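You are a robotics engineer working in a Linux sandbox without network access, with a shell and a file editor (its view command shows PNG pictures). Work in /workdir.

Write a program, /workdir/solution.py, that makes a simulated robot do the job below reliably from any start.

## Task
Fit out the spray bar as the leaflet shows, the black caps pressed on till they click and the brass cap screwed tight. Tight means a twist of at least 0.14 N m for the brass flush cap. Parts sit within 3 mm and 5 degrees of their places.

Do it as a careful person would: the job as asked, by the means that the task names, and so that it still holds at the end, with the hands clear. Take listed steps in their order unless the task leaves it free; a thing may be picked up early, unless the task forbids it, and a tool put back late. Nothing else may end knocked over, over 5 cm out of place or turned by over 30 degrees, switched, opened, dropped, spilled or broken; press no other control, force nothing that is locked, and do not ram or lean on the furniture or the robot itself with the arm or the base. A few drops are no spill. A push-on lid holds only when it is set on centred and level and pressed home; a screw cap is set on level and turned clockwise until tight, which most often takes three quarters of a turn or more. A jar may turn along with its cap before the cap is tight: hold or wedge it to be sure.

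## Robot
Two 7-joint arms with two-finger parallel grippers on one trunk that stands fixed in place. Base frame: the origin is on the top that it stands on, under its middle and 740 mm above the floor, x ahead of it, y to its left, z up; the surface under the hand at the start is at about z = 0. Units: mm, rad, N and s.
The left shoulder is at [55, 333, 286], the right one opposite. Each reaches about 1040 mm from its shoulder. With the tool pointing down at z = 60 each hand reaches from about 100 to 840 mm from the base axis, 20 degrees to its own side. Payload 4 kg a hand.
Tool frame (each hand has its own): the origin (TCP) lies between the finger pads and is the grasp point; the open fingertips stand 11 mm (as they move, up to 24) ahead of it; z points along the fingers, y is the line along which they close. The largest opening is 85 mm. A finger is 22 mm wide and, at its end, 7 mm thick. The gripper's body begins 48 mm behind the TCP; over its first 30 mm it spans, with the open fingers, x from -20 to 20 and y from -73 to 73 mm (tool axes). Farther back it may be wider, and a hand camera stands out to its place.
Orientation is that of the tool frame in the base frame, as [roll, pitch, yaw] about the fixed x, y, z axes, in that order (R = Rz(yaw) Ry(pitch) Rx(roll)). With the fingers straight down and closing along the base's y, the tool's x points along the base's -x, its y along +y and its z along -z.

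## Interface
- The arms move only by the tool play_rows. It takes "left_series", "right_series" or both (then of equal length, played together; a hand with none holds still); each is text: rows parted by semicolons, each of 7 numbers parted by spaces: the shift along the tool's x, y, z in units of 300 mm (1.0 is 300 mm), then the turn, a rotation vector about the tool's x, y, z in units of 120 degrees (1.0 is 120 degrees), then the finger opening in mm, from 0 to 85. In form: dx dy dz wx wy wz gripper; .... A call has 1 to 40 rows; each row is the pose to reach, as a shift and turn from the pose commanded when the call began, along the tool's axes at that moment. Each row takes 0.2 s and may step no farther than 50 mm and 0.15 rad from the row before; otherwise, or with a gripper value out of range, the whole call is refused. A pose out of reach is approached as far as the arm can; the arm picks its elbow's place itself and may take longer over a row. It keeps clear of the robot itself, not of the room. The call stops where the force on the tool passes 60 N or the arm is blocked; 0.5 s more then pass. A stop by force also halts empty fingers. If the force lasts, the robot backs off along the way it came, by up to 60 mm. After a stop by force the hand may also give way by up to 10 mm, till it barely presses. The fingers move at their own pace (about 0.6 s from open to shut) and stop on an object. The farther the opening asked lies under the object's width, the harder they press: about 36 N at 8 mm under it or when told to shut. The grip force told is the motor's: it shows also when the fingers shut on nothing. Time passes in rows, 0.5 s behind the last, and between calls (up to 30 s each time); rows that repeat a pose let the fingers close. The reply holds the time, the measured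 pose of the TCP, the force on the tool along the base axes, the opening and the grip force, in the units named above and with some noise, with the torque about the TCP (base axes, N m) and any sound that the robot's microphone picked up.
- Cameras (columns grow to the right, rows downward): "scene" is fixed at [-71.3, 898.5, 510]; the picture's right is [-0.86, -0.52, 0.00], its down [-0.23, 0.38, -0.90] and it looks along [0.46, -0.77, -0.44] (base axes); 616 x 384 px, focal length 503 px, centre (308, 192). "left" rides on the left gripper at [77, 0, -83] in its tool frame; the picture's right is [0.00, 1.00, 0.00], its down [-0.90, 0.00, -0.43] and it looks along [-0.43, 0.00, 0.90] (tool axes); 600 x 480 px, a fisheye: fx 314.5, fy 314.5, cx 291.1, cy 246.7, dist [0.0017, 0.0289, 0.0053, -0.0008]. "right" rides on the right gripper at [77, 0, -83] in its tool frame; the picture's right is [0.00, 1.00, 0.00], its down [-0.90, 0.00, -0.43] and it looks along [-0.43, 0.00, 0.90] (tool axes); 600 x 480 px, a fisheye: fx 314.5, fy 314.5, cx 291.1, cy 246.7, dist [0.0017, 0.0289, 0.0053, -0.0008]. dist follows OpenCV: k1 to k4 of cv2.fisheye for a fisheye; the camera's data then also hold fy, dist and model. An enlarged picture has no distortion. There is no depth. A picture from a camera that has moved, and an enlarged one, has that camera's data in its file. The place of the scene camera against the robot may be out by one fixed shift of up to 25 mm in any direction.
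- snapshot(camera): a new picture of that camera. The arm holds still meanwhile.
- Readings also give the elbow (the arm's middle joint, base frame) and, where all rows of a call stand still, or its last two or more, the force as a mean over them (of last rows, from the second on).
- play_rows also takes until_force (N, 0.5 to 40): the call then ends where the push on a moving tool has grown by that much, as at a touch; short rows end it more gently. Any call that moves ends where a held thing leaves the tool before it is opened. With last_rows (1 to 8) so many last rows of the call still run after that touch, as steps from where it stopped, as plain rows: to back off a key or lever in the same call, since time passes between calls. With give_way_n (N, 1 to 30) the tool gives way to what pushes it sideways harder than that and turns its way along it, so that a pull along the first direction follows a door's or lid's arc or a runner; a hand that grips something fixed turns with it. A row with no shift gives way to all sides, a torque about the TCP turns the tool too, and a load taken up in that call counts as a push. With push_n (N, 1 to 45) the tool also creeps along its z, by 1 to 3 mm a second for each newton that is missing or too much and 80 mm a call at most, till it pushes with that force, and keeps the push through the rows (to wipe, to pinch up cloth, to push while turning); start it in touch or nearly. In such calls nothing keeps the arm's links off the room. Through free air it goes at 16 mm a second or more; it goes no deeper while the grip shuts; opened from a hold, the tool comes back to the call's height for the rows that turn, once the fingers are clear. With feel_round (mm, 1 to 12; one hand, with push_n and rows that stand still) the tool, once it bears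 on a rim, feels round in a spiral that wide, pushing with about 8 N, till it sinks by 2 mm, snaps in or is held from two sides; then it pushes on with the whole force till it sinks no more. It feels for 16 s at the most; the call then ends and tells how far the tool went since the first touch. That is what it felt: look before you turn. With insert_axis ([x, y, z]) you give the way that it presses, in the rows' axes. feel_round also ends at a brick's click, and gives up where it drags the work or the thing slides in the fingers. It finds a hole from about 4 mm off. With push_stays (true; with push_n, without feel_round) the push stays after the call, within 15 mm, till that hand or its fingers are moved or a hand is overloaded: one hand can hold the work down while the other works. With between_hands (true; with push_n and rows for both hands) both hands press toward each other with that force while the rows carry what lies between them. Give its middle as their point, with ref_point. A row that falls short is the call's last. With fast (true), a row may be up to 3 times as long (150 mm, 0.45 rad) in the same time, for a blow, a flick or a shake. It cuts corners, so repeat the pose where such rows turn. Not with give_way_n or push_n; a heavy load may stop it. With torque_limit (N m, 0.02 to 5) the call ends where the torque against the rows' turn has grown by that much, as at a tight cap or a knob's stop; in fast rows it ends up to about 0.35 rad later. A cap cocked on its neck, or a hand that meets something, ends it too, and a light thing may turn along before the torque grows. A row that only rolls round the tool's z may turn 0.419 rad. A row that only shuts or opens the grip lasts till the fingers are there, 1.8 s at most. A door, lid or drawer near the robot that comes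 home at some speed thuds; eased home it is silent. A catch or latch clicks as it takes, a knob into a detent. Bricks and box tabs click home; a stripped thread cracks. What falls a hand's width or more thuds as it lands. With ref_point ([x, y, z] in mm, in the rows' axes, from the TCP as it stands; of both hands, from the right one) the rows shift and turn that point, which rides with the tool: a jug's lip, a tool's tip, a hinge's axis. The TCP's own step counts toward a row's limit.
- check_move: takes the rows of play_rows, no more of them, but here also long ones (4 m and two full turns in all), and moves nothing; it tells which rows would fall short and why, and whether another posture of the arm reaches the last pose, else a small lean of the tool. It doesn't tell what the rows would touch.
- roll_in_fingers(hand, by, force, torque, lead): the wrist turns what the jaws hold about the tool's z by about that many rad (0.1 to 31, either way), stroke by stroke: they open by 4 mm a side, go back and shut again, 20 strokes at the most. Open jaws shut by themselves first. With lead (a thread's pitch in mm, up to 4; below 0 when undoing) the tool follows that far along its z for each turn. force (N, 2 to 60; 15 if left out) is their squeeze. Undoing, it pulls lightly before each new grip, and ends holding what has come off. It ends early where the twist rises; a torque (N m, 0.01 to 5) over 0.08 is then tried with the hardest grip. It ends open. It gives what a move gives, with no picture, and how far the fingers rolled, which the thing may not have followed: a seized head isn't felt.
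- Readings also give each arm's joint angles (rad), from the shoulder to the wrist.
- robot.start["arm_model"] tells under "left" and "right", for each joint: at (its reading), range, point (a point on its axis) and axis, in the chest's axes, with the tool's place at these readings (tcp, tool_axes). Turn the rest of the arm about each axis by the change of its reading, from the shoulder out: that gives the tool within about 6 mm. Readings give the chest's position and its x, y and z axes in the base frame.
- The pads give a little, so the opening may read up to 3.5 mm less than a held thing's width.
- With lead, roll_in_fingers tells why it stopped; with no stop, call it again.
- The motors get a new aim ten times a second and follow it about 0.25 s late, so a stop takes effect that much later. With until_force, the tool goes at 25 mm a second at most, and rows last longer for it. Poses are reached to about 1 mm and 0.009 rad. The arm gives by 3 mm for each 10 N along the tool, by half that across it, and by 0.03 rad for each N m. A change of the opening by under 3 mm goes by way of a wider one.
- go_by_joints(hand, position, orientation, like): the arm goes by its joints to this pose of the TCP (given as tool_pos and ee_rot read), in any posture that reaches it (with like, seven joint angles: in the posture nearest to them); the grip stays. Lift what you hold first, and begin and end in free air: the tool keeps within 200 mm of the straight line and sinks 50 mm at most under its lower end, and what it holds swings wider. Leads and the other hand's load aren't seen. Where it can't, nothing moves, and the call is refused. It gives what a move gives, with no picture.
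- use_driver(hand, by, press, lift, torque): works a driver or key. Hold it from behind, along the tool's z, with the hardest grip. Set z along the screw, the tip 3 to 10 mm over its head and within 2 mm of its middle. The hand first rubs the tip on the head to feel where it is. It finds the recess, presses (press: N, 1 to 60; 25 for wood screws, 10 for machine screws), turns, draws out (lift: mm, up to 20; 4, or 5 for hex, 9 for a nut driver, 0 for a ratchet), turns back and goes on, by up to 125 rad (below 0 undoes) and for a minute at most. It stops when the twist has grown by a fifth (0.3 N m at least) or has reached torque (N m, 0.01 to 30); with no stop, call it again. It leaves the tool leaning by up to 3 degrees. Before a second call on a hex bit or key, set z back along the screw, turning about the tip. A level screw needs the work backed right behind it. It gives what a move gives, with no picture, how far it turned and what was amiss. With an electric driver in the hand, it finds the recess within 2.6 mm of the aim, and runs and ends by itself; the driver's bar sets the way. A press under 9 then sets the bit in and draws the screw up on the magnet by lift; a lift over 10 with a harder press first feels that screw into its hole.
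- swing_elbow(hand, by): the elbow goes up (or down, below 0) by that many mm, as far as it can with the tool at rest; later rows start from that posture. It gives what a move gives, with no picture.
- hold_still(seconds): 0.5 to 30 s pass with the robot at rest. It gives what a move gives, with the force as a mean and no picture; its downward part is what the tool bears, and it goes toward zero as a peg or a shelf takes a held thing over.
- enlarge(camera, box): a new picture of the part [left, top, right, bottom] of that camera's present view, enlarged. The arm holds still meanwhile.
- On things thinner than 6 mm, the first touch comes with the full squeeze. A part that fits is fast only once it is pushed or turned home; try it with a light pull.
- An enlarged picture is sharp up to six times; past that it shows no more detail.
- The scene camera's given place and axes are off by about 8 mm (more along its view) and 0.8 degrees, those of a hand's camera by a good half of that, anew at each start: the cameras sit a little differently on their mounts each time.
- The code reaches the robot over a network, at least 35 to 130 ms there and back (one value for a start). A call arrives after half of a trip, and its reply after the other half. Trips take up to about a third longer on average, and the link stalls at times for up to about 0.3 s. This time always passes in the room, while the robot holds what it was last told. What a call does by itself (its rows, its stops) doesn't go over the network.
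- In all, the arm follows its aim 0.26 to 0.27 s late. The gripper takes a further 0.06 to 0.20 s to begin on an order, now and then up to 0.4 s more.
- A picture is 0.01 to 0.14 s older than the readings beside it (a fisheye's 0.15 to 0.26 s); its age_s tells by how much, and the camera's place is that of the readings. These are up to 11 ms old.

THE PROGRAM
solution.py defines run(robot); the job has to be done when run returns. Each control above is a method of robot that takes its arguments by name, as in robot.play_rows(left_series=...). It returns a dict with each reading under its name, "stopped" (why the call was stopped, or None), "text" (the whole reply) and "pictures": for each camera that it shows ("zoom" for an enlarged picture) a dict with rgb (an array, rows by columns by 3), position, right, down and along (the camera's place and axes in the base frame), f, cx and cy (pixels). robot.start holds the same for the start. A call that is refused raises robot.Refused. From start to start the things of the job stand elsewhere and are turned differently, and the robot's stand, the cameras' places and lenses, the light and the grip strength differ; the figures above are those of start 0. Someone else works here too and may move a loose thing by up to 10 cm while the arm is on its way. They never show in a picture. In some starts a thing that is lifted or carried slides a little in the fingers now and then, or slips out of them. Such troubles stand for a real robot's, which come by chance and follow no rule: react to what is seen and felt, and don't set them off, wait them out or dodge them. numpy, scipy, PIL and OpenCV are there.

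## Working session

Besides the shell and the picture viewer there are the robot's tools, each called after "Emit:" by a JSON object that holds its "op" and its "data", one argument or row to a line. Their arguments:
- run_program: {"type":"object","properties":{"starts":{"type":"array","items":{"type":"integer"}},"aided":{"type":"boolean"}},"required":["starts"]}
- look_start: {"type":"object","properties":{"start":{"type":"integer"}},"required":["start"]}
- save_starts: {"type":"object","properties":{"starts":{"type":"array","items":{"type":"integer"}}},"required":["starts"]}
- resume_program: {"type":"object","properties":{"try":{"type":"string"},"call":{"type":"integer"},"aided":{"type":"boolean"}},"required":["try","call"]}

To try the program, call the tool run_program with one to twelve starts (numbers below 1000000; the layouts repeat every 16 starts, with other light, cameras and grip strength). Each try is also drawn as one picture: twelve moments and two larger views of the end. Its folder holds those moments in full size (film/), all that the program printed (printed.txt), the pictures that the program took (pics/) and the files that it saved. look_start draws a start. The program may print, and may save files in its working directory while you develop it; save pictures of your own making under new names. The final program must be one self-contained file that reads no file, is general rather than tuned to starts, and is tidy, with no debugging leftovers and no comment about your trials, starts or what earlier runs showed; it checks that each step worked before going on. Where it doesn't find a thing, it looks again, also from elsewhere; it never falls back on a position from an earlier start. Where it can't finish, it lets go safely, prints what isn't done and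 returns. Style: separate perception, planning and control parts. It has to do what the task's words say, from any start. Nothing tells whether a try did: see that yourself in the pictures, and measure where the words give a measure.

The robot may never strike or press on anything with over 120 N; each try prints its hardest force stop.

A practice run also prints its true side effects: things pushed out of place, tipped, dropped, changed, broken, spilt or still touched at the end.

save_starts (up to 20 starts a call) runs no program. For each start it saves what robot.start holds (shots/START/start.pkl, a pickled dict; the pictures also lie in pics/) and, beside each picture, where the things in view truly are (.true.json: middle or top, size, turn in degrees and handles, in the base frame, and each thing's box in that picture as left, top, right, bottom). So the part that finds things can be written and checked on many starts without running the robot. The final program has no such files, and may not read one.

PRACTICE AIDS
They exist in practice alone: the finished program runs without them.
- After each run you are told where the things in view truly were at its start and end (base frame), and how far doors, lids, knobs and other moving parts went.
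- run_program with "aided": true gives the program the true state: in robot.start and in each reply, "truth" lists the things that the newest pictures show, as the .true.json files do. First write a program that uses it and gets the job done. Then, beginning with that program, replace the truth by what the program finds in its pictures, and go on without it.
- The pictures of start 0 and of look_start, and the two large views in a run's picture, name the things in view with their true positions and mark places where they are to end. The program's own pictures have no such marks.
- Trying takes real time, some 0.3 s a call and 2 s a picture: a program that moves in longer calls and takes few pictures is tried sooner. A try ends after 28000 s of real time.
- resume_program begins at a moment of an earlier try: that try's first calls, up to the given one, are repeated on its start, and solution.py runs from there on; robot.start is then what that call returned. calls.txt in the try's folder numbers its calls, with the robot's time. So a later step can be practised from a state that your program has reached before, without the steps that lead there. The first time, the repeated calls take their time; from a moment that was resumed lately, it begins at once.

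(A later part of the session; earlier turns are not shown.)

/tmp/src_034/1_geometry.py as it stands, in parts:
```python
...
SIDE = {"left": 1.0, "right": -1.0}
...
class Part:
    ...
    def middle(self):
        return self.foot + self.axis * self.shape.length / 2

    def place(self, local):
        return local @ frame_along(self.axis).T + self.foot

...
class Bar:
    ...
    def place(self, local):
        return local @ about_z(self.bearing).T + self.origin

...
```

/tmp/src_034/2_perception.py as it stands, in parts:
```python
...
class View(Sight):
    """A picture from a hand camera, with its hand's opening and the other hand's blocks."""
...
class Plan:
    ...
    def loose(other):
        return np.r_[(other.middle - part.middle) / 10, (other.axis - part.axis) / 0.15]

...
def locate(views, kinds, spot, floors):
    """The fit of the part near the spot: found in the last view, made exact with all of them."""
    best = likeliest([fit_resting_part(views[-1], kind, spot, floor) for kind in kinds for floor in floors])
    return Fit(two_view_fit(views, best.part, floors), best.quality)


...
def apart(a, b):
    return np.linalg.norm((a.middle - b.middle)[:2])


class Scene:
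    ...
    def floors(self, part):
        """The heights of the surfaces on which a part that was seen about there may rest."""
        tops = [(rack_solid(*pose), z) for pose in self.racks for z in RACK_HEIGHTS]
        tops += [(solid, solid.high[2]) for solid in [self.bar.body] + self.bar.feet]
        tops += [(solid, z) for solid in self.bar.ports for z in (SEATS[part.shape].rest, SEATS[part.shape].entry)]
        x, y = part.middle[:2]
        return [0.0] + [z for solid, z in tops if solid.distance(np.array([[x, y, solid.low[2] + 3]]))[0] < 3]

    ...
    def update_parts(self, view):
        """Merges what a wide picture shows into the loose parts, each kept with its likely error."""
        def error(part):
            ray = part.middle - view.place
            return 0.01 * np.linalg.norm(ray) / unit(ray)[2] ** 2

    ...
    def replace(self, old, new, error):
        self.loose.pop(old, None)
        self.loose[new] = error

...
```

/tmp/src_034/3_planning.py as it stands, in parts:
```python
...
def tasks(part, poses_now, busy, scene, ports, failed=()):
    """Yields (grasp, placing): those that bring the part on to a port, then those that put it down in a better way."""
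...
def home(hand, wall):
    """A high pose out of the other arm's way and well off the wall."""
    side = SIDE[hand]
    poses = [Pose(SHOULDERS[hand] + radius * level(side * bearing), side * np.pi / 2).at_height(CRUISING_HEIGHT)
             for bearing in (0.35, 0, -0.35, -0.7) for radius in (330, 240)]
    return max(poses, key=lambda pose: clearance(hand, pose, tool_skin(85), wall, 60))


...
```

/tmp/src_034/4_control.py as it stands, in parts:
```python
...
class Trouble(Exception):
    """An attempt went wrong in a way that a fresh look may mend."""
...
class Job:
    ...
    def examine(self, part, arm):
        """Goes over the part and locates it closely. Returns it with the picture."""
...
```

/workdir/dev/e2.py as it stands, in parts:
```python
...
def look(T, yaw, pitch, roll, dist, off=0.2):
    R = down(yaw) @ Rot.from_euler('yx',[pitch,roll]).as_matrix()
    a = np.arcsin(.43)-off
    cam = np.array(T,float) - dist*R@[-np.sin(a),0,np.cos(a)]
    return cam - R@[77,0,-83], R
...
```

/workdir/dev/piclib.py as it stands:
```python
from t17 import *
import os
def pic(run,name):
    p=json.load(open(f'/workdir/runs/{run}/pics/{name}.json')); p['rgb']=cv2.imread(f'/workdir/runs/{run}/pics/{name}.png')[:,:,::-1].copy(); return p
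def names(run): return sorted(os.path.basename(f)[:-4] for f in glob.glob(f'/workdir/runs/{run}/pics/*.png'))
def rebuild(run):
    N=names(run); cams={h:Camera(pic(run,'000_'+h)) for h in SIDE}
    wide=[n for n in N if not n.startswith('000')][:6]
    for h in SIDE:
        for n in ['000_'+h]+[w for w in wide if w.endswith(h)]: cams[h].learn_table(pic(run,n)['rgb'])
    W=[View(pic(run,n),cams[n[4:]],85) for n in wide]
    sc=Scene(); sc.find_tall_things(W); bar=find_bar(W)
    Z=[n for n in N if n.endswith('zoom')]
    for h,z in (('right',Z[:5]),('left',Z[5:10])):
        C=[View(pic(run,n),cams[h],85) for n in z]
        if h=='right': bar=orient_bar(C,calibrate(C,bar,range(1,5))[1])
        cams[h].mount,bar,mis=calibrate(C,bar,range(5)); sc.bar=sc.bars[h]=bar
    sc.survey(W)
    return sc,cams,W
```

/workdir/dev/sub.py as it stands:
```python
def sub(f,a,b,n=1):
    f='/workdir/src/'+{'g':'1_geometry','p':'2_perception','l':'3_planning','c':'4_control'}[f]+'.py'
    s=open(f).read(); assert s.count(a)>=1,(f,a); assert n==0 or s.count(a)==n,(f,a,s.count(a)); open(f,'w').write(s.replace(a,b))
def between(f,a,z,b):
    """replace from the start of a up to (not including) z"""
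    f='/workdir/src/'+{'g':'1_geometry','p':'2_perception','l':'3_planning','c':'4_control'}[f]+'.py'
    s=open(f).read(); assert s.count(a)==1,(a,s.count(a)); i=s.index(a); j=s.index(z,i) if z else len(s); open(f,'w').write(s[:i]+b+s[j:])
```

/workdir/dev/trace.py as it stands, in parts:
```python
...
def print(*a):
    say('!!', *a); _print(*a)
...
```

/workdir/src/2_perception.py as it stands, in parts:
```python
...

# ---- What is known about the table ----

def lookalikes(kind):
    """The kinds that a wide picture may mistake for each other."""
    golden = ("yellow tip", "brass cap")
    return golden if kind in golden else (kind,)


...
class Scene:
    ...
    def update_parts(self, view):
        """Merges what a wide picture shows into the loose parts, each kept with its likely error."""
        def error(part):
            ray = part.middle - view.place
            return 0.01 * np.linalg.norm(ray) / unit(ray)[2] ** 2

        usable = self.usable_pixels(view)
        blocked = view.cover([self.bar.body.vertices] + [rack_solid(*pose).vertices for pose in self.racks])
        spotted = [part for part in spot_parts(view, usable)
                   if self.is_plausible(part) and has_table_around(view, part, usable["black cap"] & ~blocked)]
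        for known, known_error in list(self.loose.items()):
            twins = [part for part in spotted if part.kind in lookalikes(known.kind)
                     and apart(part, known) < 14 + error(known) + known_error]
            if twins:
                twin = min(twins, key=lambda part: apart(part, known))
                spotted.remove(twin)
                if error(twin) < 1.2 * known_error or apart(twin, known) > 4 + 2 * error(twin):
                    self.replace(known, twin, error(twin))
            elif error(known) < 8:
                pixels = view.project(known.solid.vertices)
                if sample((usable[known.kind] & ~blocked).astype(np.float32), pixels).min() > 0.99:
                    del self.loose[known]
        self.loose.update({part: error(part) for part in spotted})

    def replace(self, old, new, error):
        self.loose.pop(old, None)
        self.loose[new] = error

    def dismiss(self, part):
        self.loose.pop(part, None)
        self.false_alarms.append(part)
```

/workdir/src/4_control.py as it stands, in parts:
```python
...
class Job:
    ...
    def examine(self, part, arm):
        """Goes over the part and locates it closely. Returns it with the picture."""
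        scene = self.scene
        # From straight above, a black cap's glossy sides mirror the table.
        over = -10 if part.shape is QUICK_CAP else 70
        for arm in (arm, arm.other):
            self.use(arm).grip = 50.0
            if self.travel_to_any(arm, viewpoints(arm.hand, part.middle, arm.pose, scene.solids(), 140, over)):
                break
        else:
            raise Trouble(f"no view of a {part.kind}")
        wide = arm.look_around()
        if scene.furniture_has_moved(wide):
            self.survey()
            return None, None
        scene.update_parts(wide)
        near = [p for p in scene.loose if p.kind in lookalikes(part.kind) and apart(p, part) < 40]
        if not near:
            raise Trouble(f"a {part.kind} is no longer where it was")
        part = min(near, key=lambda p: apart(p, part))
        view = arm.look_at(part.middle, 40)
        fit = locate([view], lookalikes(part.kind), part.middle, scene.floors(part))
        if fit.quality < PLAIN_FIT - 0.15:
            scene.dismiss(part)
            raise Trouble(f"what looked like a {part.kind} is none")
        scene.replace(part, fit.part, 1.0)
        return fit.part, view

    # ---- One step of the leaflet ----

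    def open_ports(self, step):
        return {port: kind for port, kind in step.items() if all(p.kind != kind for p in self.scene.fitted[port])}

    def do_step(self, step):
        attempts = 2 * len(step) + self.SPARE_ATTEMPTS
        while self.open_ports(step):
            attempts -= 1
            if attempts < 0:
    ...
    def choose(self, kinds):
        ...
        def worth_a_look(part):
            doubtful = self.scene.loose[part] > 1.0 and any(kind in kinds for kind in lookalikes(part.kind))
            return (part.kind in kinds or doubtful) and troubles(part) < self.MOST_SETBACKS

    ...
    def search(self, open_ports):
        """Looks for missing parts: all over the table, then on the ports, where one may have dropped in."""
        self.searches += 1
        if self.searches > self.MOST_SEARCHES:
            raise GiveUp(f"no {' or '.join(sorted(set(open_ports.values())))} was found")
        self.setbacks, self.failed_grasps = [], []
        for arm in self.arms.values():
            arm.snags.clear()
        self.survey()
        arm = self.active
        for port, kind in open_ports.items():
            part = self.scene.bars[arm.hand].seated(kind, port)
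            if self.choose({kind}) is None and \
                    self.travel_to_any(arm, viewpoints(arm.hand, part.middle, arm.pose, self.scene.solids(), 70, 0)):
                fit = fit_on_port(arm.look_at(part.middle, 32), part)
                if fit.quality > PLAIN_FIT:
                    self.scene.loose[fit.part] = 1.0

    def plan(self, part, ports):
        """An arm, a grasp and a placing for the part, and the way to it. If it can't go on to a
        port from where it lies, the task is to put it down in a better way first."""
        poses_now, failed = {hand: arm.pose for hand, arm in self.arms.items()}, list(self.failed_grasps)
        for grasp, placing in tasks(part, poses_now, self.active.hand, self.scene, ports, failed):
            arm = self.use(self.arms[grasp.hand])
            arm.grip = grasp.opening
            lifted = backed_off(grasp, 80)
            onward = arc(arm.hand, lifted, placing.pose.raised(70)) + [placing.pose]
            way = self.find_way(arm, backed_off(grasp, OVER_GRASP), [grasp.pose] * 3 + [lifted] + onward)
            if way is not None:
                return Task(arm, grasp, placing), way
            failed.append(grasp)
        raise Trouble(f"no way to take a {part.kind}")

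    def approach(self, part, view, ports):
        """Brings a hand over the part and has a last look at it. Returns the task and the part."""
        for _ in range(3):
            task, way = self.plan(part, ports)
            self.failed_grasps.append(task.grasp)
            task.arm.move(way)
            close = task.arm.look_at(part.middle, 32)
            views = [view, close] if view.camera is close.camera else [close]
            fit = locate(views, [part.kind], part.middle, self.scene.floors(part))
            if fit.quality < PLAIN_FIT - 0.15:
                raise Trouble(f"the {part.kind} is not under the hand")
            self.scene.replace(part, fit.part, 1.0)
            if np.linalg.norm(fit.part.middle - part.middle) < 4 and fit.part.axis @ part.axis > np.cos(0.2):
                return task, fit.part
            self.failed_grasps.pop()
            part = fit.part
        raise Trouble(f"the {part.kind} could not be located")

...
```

View /workdir/view/m.png

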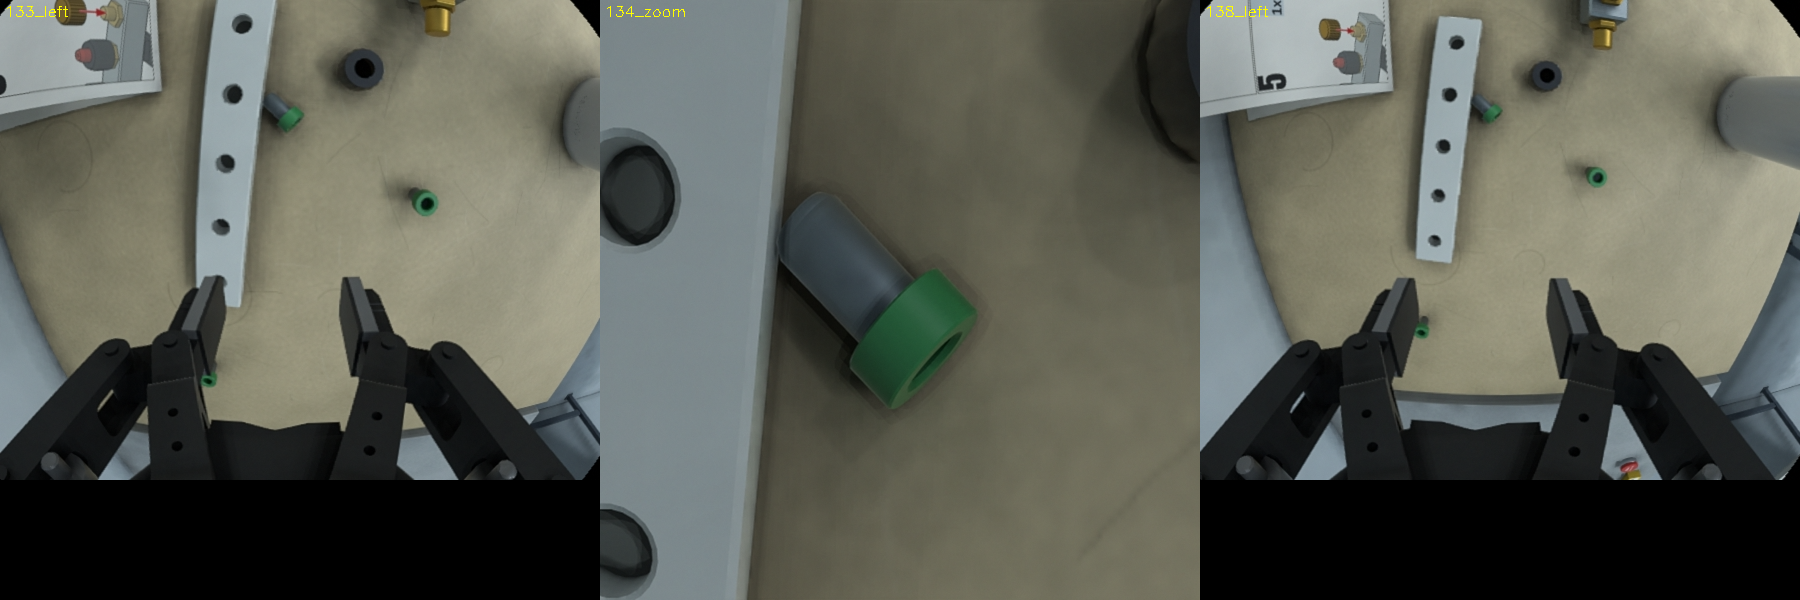

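```bash
cd /workdir/dev; python3 - <<'EOF'
from sub import *
sub('p','''    def dismiss(self, part):''','''    def confirm(self, old, new):
        """Keeps a part as a close look has located it. Nothing else can stand in the same place."""
        self.loose = {part: error for part, error in self.loose.items()
                      if part is not old and apart(part, new) > part.shape.radius + 3}
        self.loose[new] = SURE

    def doubtful(self):
        """The loose parts that have been seen only from afar."""
        return [part for part, error in self.loose.items() if error > SURE]

    def dismiss(self, part):''')
sub('p','''                    self.replace(known, twin, error(twin))
''','''                    del self.loose[known]
                    self.loose[twin] = error(twin)
''')
sub('p','''    def replace(self, old, new, error):
        self.loose.pop(old, None)
        self.loose[new] = error

''','')
sub('p','''def lookalikes(kind):''','''SURE = 1.0


def lookalikes(kind):''')
sub('p','''# ---- What is known about the table ----

SURE = 1.0
''','''# ---- What is known about the table ----

# The likely error of a part's place after a close look.
SURE = 1.0
''')
sub('c','''        scene.replace(part, fit.part, 1.0)
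''','''        scene.confirm(part, fit.part)
''')
sub('c','''            self.scene.replace(part, fit.part, 1.0)
''','''            self.scene.confirm(part, fit.part)
''')
sub('c','self.scene.loose[fit.part] = 1.0','self.scene.loose[fit.part] = SURE',2)
sub('c','''            doubtful = self.scene.loose[part] > 1.0 and any(''','''            doubtful = part in self.scene.doubtful() and any(''')
sub('c','''            failed.append(grasp)
        raise Trouble(f"no way to take a {part.kind}")
''','''            failed.append(grasp)
        self.examine_neighbours(part)
        raise Trouble(f"no way to take a {part.kind}")
''')
sub('c','''    # ---- One step of the leaflet ----
''','''    def examine_neighbours(self, part):
        """Looks closely at what seems to stand in the way beside a part, for it may not be there."""
        for other in self.scene.doubtful():
            if apart(other, part) < 70:
                self.examine(other, self.active)

    # ---- One step of the leaflet ----
''')
sub('c','''was found")
        self.setbacks''','''could be found and taken")
        self.setbacks''')
EOF
grep -n "replace(" ../src/*.py *.py | grep -v "s.replace\|l.replace\|t4[0-9]" | head; cat > t45.py <<'EOF'
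from piclib import *
run='034_start2007'
sc,cams,W=rebuild(run)
for n in ('081_left','104_left','133_left'): sc.update_parts(View(pic(run,n),cams['left'],50))
p=min((p for p in sc.loose if p.kind=='strainer'),key=lambda p:np.linalg.norm(p.middle[:2]-[371,357]))
z=View(pic(run,'134_zoom'),cams['left'],50)
f=locate([z],['strainer'],p.middle,sc.floors(p)); print([q for q in sc.loose if apart(q,p)<70])
ph=[q for q in sc.loose if apart(q,p)<20 and q.kind=='black cap'][0]; print('phantom fit',locate([z],['black cap'],ph.middle,sc.floors(ph)))
sc.confirm(p,f.part); print([q for q in sc.loose if apart(q,p)<70])
print(next(tasks(f.part,{h:home(h,sc.wall) for h in SIDE},'left',sc,(4,))))
EOF
python3 t45.py; cd ..; grep -h "did not get there\|withdrawing\|While recov\|no clear way\|no view" runs/0{24,25,30,31,32,33,34,35}_*/printed.txt | sort | uniq -c; grep -l "out of reach" runs/0{17,18,19,24,25,31,32,33,35}_*/printed.txt
```

```text
e3.py:10:        print(A.name,P,yaw,lean,r['text'][:420].replace('\n',' | '))
[black cap[373.  350.3   0. ][0. 0. 1.], strainer[365.7 362.2   0. ][0. 0. 1.], black cap[314.  323.7   0. ][0. 0. 1.]]
phantom fit Fit(part=black cap[370.7 354.5  -0. ][0. 0. 1.], quality=0.09842977672815323)
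[black cap[314.  323.7   0. ][0. 0. 1.], strainer[382.3 346.7   6.2][-0.71  0.68  0.19]]
(Grasp(hand='left', pose=[361.3 366.8  30.9][136.   0.   0.], held=strainer[29.1  0.  24.8][-0.98  0.   -0.19], width=19.5, opening=26.5, way_out=array([0., 0., 1.])), Placing(pose=[322.6 492.9  30.5][120.   0.   0.], port=None))
      3 Trying again: the right hand did not get there: out of reach
      1 While recovering: the strainer slipped out of the fingers
      1 While withdrawing: the right hand did not get there: out of reach
runs/017_start0/printed.txt
runs/017_start2/printed.txt
runs/017_start4/printed.txt
runs/019_start103/printed.txt
runs/024_start204/printed.txt
runs/032_start1020/printed.txt
```

```bash
cd /workdir; ls; wc -l src/*.py; cat dev/build.sh
```

```text
dev
pics
runs
shots
solution.py
src
start0
view
   275 src/1_geometry.py
   920 src/2_perception.py
   625 src/3_planning.py
   736 src/4_control.py
  2556 total
#!/bin/bash
# build.sh            -> clean solution.py
# build.sh dev [extra.py] -> with trace (and an extra patch file)
cd /workdir
cat src/*.py > solution.py
if [ "$1" = dev ]; then cat dev/trace.py >> solution.py; [ -n "$2" ] && cat "$2" >> solution.py; fi
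python3 -c "import ast;ast.parse(open('/workdir/solution.py').read())"
```

```bash
cd /workdir; cat src/4_control.py | sed -n 1,520p
```

```text
# ======================================================================================
# Control: the arms and the job
# ======================================================================================

class Trouble(Exception):
    """An attempt went wrong in a way that a fresh look may mend."""


class GiveUp(Exception):
    """The job can't be taken further."""


WIDE_OPEN, HOLD_TOLERANCE = 85.0, 3.0
AXIAL_STIFFNESS = 3.3
AIMED_TWIST, SURE_TWIST = 1.75 * TIGHT_TWIST, 1.3 * TIGHT_TWIST
TWISTING_STEP, TORQUE_NOISE = 0.012, 0.025
ELBOW_UP = [0, 0.3, 0, 1.5, 0, 1.3, 1.57]


def has_clicked(reply):
    return any(sound in (reply.get("heard") or "") for sound in ("snap", "click"))


class Arm:
    """One arm with its gripper and camera. `held` is the part in its fingers, in the tool frame."""

    def __init__(self, robot, hand, readings):
        self.robot, self.hand, self.readings = robot, hand, readings
        self.camera = Camera(robot.start["pictures"][hand])
        self.other = None
        self.grip, self.held, self.held_width, self.held_excess = WIDE_OPEN, None, 0.0, 0.0
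        self.offset, self.stations = np.zeros(3), []
        self.snags = []

    def read(self, name):
        return np.array(self.readings[f"{self.hand}_{name}"], float)

    @property
    def pose(self):
        """The tool's pose, in the same terms as the pictures of its camera."""
        return Pose.of(self.read("tool_pos") + self.offset, Rotation.from_euler("xyz", self.read("ee_rot")).as_matrix())

    @property
    def width(self):
        return float(self.read("grip_width"))

    def has_hold(self):
        return self.held is not None and abs(self.width - self.held_width) < HOLD_TOLERANCE

    def outline(self):
        pose = self.pose
        return [block @ pose.rotation.T + pose.position for block in finger_blocks(self.width) + HAND_BLOCKS]

    def series(self, poses):
        """The poses as rows; a turn that passes half a circle is carried on the same way round."""
        start, rows, spin = self.pose, [], np.zeros(3)
        for pose in poses:
            shift = (pose.position - start.position) @ start.rotation
            short = Rotation.from_matrix(start.rotation.T @ pose.rotation).as_rotvec()
            spin = min(short, short - 2 * np.pi * unit(short), key=lambda v: np.linalg.norm(v - spin))
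            rows.append(" ".join(f"{value:.6f}" for value in (*shift / 300, *spin / np.radians(120), self.grip)))
        return {f"{self.hand}_series": "; ".join(rows)}

    def play(self, poses, **options):
        """Plays the poses as rows and returns the last reply."""
        while True:
            start = self.pose
            count = next((i for i, pose in enumerate(poses[:40]) if start.angle_to(pose) > 2.9), 40)
            try:
                reply = self.robot.play_rows(**self.series(poses[:count]), **options)
            except self.robot.Refused as refusal:
                raise Trouble(f"a move was refused: {refusal}") from refusal
            self.readings.update(reply)
            poses = poses[count:]
            if self.held is not None and not self.has_hold():
                raise Trouble(f"the {self.held.kind} slipped out of the fingers")
            if reply["stopped"] or not poses:
                return reply

    def move(self, way, **options):
        """Follows the way to its end, or raises Trouble. After a bump, the hand backs off and notes the place."""
        start = self.pose
        reply = self.play(way + way[-1:], **options)
        pose, tolerance = self.pose, 6 + 0.015 * np.linalg.norm(way[-1].position - start.position)
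        if np.linalg.norm(pose.position - way[-1].position) <= tolerance and pose.angle_to(way[-1]) <= 0.04:
            return
        if reply["stopped"] and "until_force" not in options:
            path = [start] + way
            reached = int(np.argmin([remoteness(pose, step) for step in path]))
            self.snags.append(path[min(reached + 1, len(way))])
            self.play(line(pose, path[max(reached - 2, 0)], 20))
        raise Trouble(f"the {self.hand} hand did not get there: {reply['stopped'] or 'out of reach'}")

    def head_for(self, goal):
        """Goes straight to a pose in free air, turning the way that the last joint allows."""
        self.play(line(self.pose, goal, whole_turn=wound_yaw(self.hand, goal) - self.wound_yaw()))

    def line_up(self, goal):
        """Goes to a near pose and corrects until the tool stands closely over it."""
        for _ in range(3):
            reply = self.play(line(self.pose, goal, 5), until_force=5)
            if reply["stopped"] or np.linalg.norm((self.pose.position - goal.position)[:2]) < 0.45:
                return

    def rise(self, by, direction=UP):
        goal = self.pose.shifted(direction * by)
        reply = self.play(line(self.pose, goal, 25))
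        if reply["stopped"] or np.linalg.norm(self.pose.position - goal.position) > 15:
            raise Trouble(f"the {self.hand} hand did not come up: {reply['stopped'] or 'out of reach'}")

    def is_held_down(self):
        """Whether what the fingers hold withstands a light pull."""
        return bool(self.play(line(self.pose, self.pose.raised(8), 2), until_force=8)["stopped"])

    def twist_up_to(self, aim):
        """Turns clockwise, seen from above: slowly until the twist grows, then in small held steps until
        it reaches the aim or proves to be slack. Returns the most twist that was measured for sure."""
        self.play(rolled(self.pose, 0.7, 0.02), torque_limit=aim / 2)
        twists, borne = [], 0.0
        for count in range(50):
            self.play(rolled(self.pose, TWISTING_STEP, TWISTING_STEP)[1:] * 3)
            twists.append(self.read("wrist_torque")[2])
            borne = max(borne, sum(twists[-4:]) / 4, twists[-1] - 3 * TORQUE_NOISE)
            if borne >= aim or (count >= 8 and borne < aim / 4):
                break
        return borne

        self.grip = min(opening, WIDE_OPEN)
        self.play([self.pose])

    def let_go(self, opening):
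        self.held = None
        self.set_grip(opening)

    def reaches(self, poses):
        """Whether the poses keep off known snags and the robot finds that it can pass through them."""
        if any(remoteness(pose, snag) < 25 for pose in poses for snag in self.snags):
            return False
        every = -(-len(poses) // 40)
        try:
            return "fall short" not in self.robot.check_move(**self.series(poses[::-every][::-1]))["text"]
        except self.robot.Refused:
            return False

    def is_contorted(self):
        joints = self.read("joint angles")
        askew = joints[0] + SIDE[self.hand] * posture(self.hand, self.pose).bearing
        return max(abs(askew), abs(joints[2]), abs(joints[4])) > 1.5

    def raise_elbow(self):
        if abs(self.read("joint angles")[2]) > 0.7:
            self.readings.update(self.robot.swing_elbow(hand=self.hand, by=200))

    def wound_yaw(self):
        """The tool's yaw, with the whole turns that the last joint tells."""
        near = posture(self.hand, self.pose).bearing + SIDE[self.hand] * (np.pi - self.read("joint angles")[6])
        return near + wrap(self.pose.yaw - near)

    def go_by_joints(self, pose):
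        angles = Rotation.from_matrix(pose.rotation).as_euler("xyz")
        self.readings.update(self.robot.go_by_joints(
            hand=self.hand, position=pose.position.tolist(), orientation=angles.tolist(), like=ELBOW_UP))

    def _view(self, picture):
        view = View(picture, self.camera, self.width, self.other.outline())
        self.offset = view.tool_position - self.read("tool_pos")
        self.stations.append((view.tool_rotation, view.given_place - self.read("tool_pos")))
        return view

    def look_around(self, reply=None):
        """A wide picture: a new one, or the one in a reply that is at hand."""
        picture = (reply or self.robot.snapshot(camera=self.hand))["pictures"][self.hand]
        if len(self.camera.table_tints) < 4:
            self.camera.learn_table(picture["rgb"])
        return self._view(picture)

    def look_at(self, point, radius):
        """An enlarged picture of the space within the radius of the point."""
        pose = self.pose
        sight = self.camera.sight(pose.position, pose.rotation)
        half = np.clip(radius * sight.scale(point), 50, 200)
        centre = np.clip(sight.project(point), half, self.camera.size - half)
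        box = [int(value) for value in (*(centre - half), *(centre + half))]
        return self._view(self.robot.enlarge(camera=self.hand, box=box)["pictures"]["zoom"])


Task = namedtuple("Task", "arm grasp placing")


class Job:
    """Works through the leaflet, checking each step before the next."""

    SPARE_ATTEMPTS, MOST_SETBACKS, MOST_SEARCHES, MOST_STROKES = 20, 3, 4, 24

    def __init__(self, robot):
        self.robot, readings = robot, dict(robot.start)
        self.arms = {hand: Arm(robot, hand, readings) for hand in SIDE}
        self.arms["left"].other, self.arms["right"].other = self.arms["right"], self.arms["left"]
        self.scene = Scene()
        self.active = None
        self.surveys, self.searches = 0, 0
        self.setbacks, self.failed_grasps = [], []
        self.twist = 0.0

    def run(self):
        self.persist(self.get_ready)
        views = self.persist(self.look_for_bar)
        self.persist(self.calibrate, self.active.other)
        self.scene.survey(views)
        for step in STEPS[:-1]:
            self.do_step(step)
        self.persist(self.fit_flush_cap)

    def persist(self, action, *arguments, attempts=4):
        for _ in range(attempts):
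            try:
                return action(*arguments)
            except Trouble as trouble:
                self.recover(trouble)
        raise GiveUp(f"{action.__name__} failed {attempts} times")

    def unfinished(self):
        missing = [f"{kind} on port {port + 1}" for step in STEPS for port, kind in self.open_ports(step).items()]
        return missing + ([] if self.twist >= TIGHT_TWIST else ["tightening the brass cap"])

    # ---- Getting about ----

    def get_ready(self):
        """Finds the leaflet and the wall, if need be by turning the hands on the spot. Then lifts
        both hands over everything and brings them home, the outer one first."""
        arms = sorted(self.arms.values(), key=lambda arm: -SIDE[arm.hand] * arm.pose.position[1])
        views = [arm.look_around(self.robot.start) for arm in arms]
        self.scene.find_tall_things(views)
        for yaw, arm in product((np.pi / 2, np.pi), arms):
            if self.scene.leaflet is None:
                arm.head_for(Pose(arm.pose.position, SIDE[arm.hand] * yaw).at_height(CRUISING_HEIGHT))
                views.append(arm.look_around())
                self.scene.find_tall_things(views)
        for arm in arms:
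            arm.play(line(arm.pose, arm.pose.at_height(CRUISING_HEIGHT)))
            arm.head_for(home(arm.hand, self.scene.wall))
            self.straighten(arm)

    def use(self, arm):
        """Sends the other arm home, so that only one is over the table."""
        if self.active is not None and self.active is not arm:
            self.park(self.active)
        self.active = arm
        return arm

    def park(self, arm):
        """Brings the hand home; a contorted arm gets there without turning its last joint."""
        goal = home(arm.hand, self.scene.wall)
        arm.raise_elbow()
        if arm.is_contorted():
            swung = posture(arm.hand, goal).bearing - posture(arm.hand, arm.pose).bearing
            self.travel(arm, Pose(goal.position, arm.pose.yaw + swung))
            self.straighten(arm)
        self.travel(arm, goal)
        self.straighten(arm)

    def straighten(self, arm):
        """Brings the elbow of an arm that is at home up again, if it has strayed."""
        if arm.is_contorted():
            try:
                arm.go_by_joints(home(arm.hand, self.scene.wall))
            except self.robot.Refused as refusal:
                print(f"The {arm.hand} elbow stays where it is: {refusal}")

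    def find_way(self, arm, goal, beyond=(), routes=()):
        """A clear way to the goal that the robot confirms along with the poses beyond it, or None."""
        points = tool_skin(arm.held_width if arm.held is not None else max(arm.width, arm.grip), arm.held)
        for way in islice(ways(arm.hand, arm.pose, goal, points, self.scene.solids(), routes), 4):
            if arm.reaches(way + list(beyond)):
                return way
        return None

    def travel(self, arm, goal):
        way = self.find_way(arm, goal)
        if way is None:
            raise Trouble(f"no clear way for the {arm.hand} hand")
        arm.move(way)

    def travel_to_any(self, arm, goals, most=6):
        for goal in islice(goals, most):
            way = self.find_way(arm, goal)
            if way is not None:
                arm.move(way)
                return True
        return False

    def recover(self, trouble):
        """Frees the hand after a failed attempt and looks at what is under it."""
        print(f"Trying again: {trouble}")
        arm = self.active
        if arm is None:
            return
        try:
            self.free(arm)
            if arm.pose.position[2] < 230:
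                arm.play(line(arm.pose, arm.pose.at_height(230), 25))
            if arm.is_contorted():
                self.park(arm)
            if arm.hand in self.scene.bars:
                self.scene.update_parts(arm.look_around())
        except Trouble as further:
            print(f"While recovering: {further}")

    def free(self, arm):
        """Lifts the hand off the work and puts down what it holds, unless that is stuck fast."""
        if arm.has_hold() and arm.pose.position[2] < 150:
            if arm.play(line(arm.pose, arm.pose.at_height(150), 5), until_force=15)["stopped"]:
                arm.held = None
        if arm.has_hold():
            self.put_down(arm)
        arm.let_go(max(arm.width + 6, 24))
        if arm.pose.position[2] < 150:
            arm.play(line(arm.pose, arm.pose.at_height(150), 25))

    # ---- Looking ----

    def look_over_table(self):
        """Wide pictures of the whole table from both hands."""
        views = []
        round_, self.surveys = self.surveys, self.surveys + 1
        for arm in sorted(self.arms.values(), key=lambda arm: arm is not self.active):
            self.use(arm).grip = WIDE_OPEN
            for pose in survey_poses(arm.hand, round_, self.scene.wall):
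                if self.travel_to_any(arm, [pose, pose.shifted([30, 0, 0])]):
                    views.append(arm.look_around())
        if not views:
            raise Trouble("no view of the table")
        return views

    def look_for_bar(self):
        """Finds the bar from afar and makes sure of it from close by. Returns the wide pictures."""
        views = self.look_over_table()
        self.scene.find_tall_things(views)
        self.scene.bar = find_bar(views)
        if self.scene.bar is None:
            raise Trouble("the bar was not seen")
        self.calibrate(self.active)
        return views

    def survey(self):
        self.scene.survey(self.look_over_table())

    def calibrate(self, arm):
        """Finds how the arm's camera sits and where the ports are for this arm."""
        self.use(arm).grip = WIDE_OPEN
        views, bar = [], self.scene.bar
        for point, height, over, yaws in calibration_sights(bar):
            if self.travel_to_any(arm, viewpoints(arm.hand, point, arm.pose, self.scene.solids(), height, over, yaws)):
                views.append(arm.look_at(point, 155 if height > 100 else 110))
        if len(views) < 4:
            raise Trouble("too few views of the bar")
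        if not self.scene.bars:
            bar = orient_bar(views, calibrate(views, bar, range(1, FLUSH_PORT))[1])
            if bar is None:
                raise Trouble("the ports of the bar were not made out")
        mount, bar, misfit = calibrate(views, bar, range(FLUSH_PORT))
        if misfit > 1.0:
            raise Trouble("the views of the bar disagree")
        arm.camera.learn_place(arm.stations)
        arm.camera.mount, self.scene.bar, self.scene.bars[arm.hand] = mount, bar, bar

    def examine(self, part, arm):
        """Goes over the part and locates it closely. Returns it with the picture."""
        scene = self.scene
        # From straight above, a black cap's glossy sides mirror the table.
        over = -10 if part.shape is QUICK_CAP else 70
        for arm in (arm, arm.other):
            self.use(arm).grip = 50.0
            if self.travel_to_any(arm, viewpoints(arm.hand, part.middle, arm.pose, scene.solids(), 140, over)):
                break
        else:
            raise Trouble(f"no view of a {part.kind}")
        wide = arm.look_around()
        if scene.furniture_has_moved(wide):
            self.survey()
            return None, None
        scene.update_parts(wide)
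        near = [p for p in scene.loose if p.kind in lookalikes(part.kind) and apart(p, part) < 40]
        if not near:
            raise Trouble(f"a {part.kind} is no longer where it was")
        part = min(near, key=lambda p: apart(p, part))
        view = arm.look_at(part.middle, 40)
        fit = locate([view], lookalikes(part.kind), part.middle, scene.floors(part))
        if fit.quality < PLAIN_FIT - 0.15:
            scene.dismiss(part)
            raise Trouble(f"what looked like a {part.kind} is none")
        scene.confirm(part, fit.part)
        return fit.part, view

    def examine_neighbours(self, part):
        """Looks closely at what seems to stand in the way beside a part, for it may not be there."""
        for other in self.scene.doubtful():
            if apart(other, part) < 70:
                self.examine(other, self.active)

    # ---- One step of the leaflet ----

    def open_ports(self, step):
        return {port: kind for port, kind in step.items() if all(p.kind != kind for p in self.scene.fitted[port])}

    def do_step(self, step):
        attempts = 2 * len(step) + self.SPARE_ATTEMPTS
        while self.open_ports(step):
            attempts -= 1
            if attempts < 0:
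                raise GiveUp("too many attempts failed")
            try:
                self.fit_next(self.open_ports(step))
                if not self.open_ports(step) and FLUSH_PORT not in step:
                    self.inspect()
            except Trouble as trouble:
                self.recover(trouble)

    def choose(self, kinds):
        """The part to take next, or None: best one on the active hand's side that has given no trouble."""
        def troubles(part):
            return sum(apart(part, other) < 20 for other in self.setbacks)

        def cost(part):
            switch = hand_for(part.middle, self.active.hand) != self.active.hand
            off_bar = np.linalg.norm(part.middle - self.scene.bar.origin)
            return 2 * troubles(part) + switch + 4 * (part.kind not in kinds) + off_bar / 1000

        def worth_a_look(part):
            doubtful = part in self.scene.doubtful() and any(kind in kinds for kind in lookalikes(part.kind))
            return (part.kind in kinds or doubtful) and troubles(part) < self.MOST_SETBACKS

        return min(filter(worth_a_look, self.scene.loose), key=cost, default=None)

    def fit_next(self, open_ports):
        self.active.raise_elbow()
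        if self.active.is_contorted():
            self.park(self.active)
        part = self.choose(set(open_ports.values()))
        if part is None:
            self.search(open_ports)
            return
        self.setbacks.append(part)
        part, view = self.examine(part, self.arms[hand_for(part.middle, self.active.hand)])
        ports = [port for port, kind in open_ports.items() if part is not None and kind == part.kind]
        if not ports:
            return
        port = self.scene.port_under(part)
        if port in ports and part.shape is not QUICK_CAP:
            del self.scene.loose[part]
            self.book(self.active, part.kind, port)
            return
        arm, grasp, placing = self.pick(part, view, ports)
        if port in ports and arm.is_held_down():
            self.leave(arm, port)
        else:
            arm.rise(CARRYING_HEIGHT / np.sqrt(grasp.way_out[2]), grasp.way_out)
            if placing.port is None:
                if is_square(arm.held):
                    self.check_held(arm)
                self.put_down(arm, ports)
            else:
                self.place(arm, ports)
        self.setbacks.pop()

    def search(self, open_ports):
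        """Looks for missing parts: all over the table, then on the ports, where one may have dropped in."""
        self.searches += 1
        if self.searches > self.MOST_SEARCHES:
            raise GiveUp(f"no {' or '.join(sorted(set(open_ports.values())))} could be found and taken")
        self.setbacks, self.failed_grasps = [], []
        for arm in self.arms.values():
            arm.snags.clear()
        self.survey()
        arm = self.active
        for port, kind in open_ports.items():
            part = self.scene.bars[arm.hand].seated(kind, port)
            if self.choose({kind}) is None and \
                    self.travel_to_any(arm, viewpoints(arm.hand, part.middle, arm.pose, self.scene.solids(), 70, 0)):
                fit = fit_on_port(arm.look_at(part.middle, 32), part)
                if fit.quality > PLAIN_FIT:
                    self.scene.loose[fit.part] = SURE

    def plan(self, part, ports):
        """An arm, a grasp and a placing for the part, and the way to it. If it can't go on to a
        port from where it lies, the task is to put it down in a better way first."""
        poses_now, failed = {hand: arm.pose for hand, arm in self.arms.items()}, list(self.failed_grasps)
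        for grasp, placing in tasks(part, poses_now, self.active.hand, self.scene, ports, failed):
            arm = self.use(self.arms[grasp.hand])
            arm.grip = grasp.opening
            lifted = backed_off(grasp, 80)
            onward = arc(arm.hand, lifted, placing.pose.raised(70)) + [placing.pose]
            way = self.find_way(arm, backed_off(grasp, OVER_GRASP), [grasp.pose] * 3 + [lifted] + onward)
            if way is not None:
                return Task(arm, grasp, placing), way
            failed.append(grasp)
        self.examine_neighbours(part)
        raise Trouble(f"no way to take a {part.kind}")

    def approach(self, part, view, ports):
        """Brings a hand over the part and has a last look at it. Returns the task and the part."""
        for _ in range(3):
            task, way = self.plan(part, ports)
            self.failed_grasps.append(task.grasp)
            task.arm.move(way)
            close = task.arm.look_at(part.middle, 32)
            views = [view, close] if view.camera is close.camera else [close]
            fit = locate(views, [part.kind], part.middle, self.scene.floors(part))
            if fit.quality < PLAIN_FIT - 0.15:
                raise Trouble(f"the {part.kind} is not under the hand")
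            self.scene.confirm(part, fit.part)
            if np.linalg.norm(fit.part.middle - part.middle) < 4 and fit.part.axis @ part.axis > np.cos(0.2):
                return task, fit.part
            self.failed_grasps.pop()
            part = fit.part
        raise Trouble(f"the {part.kind} could not be located")
```

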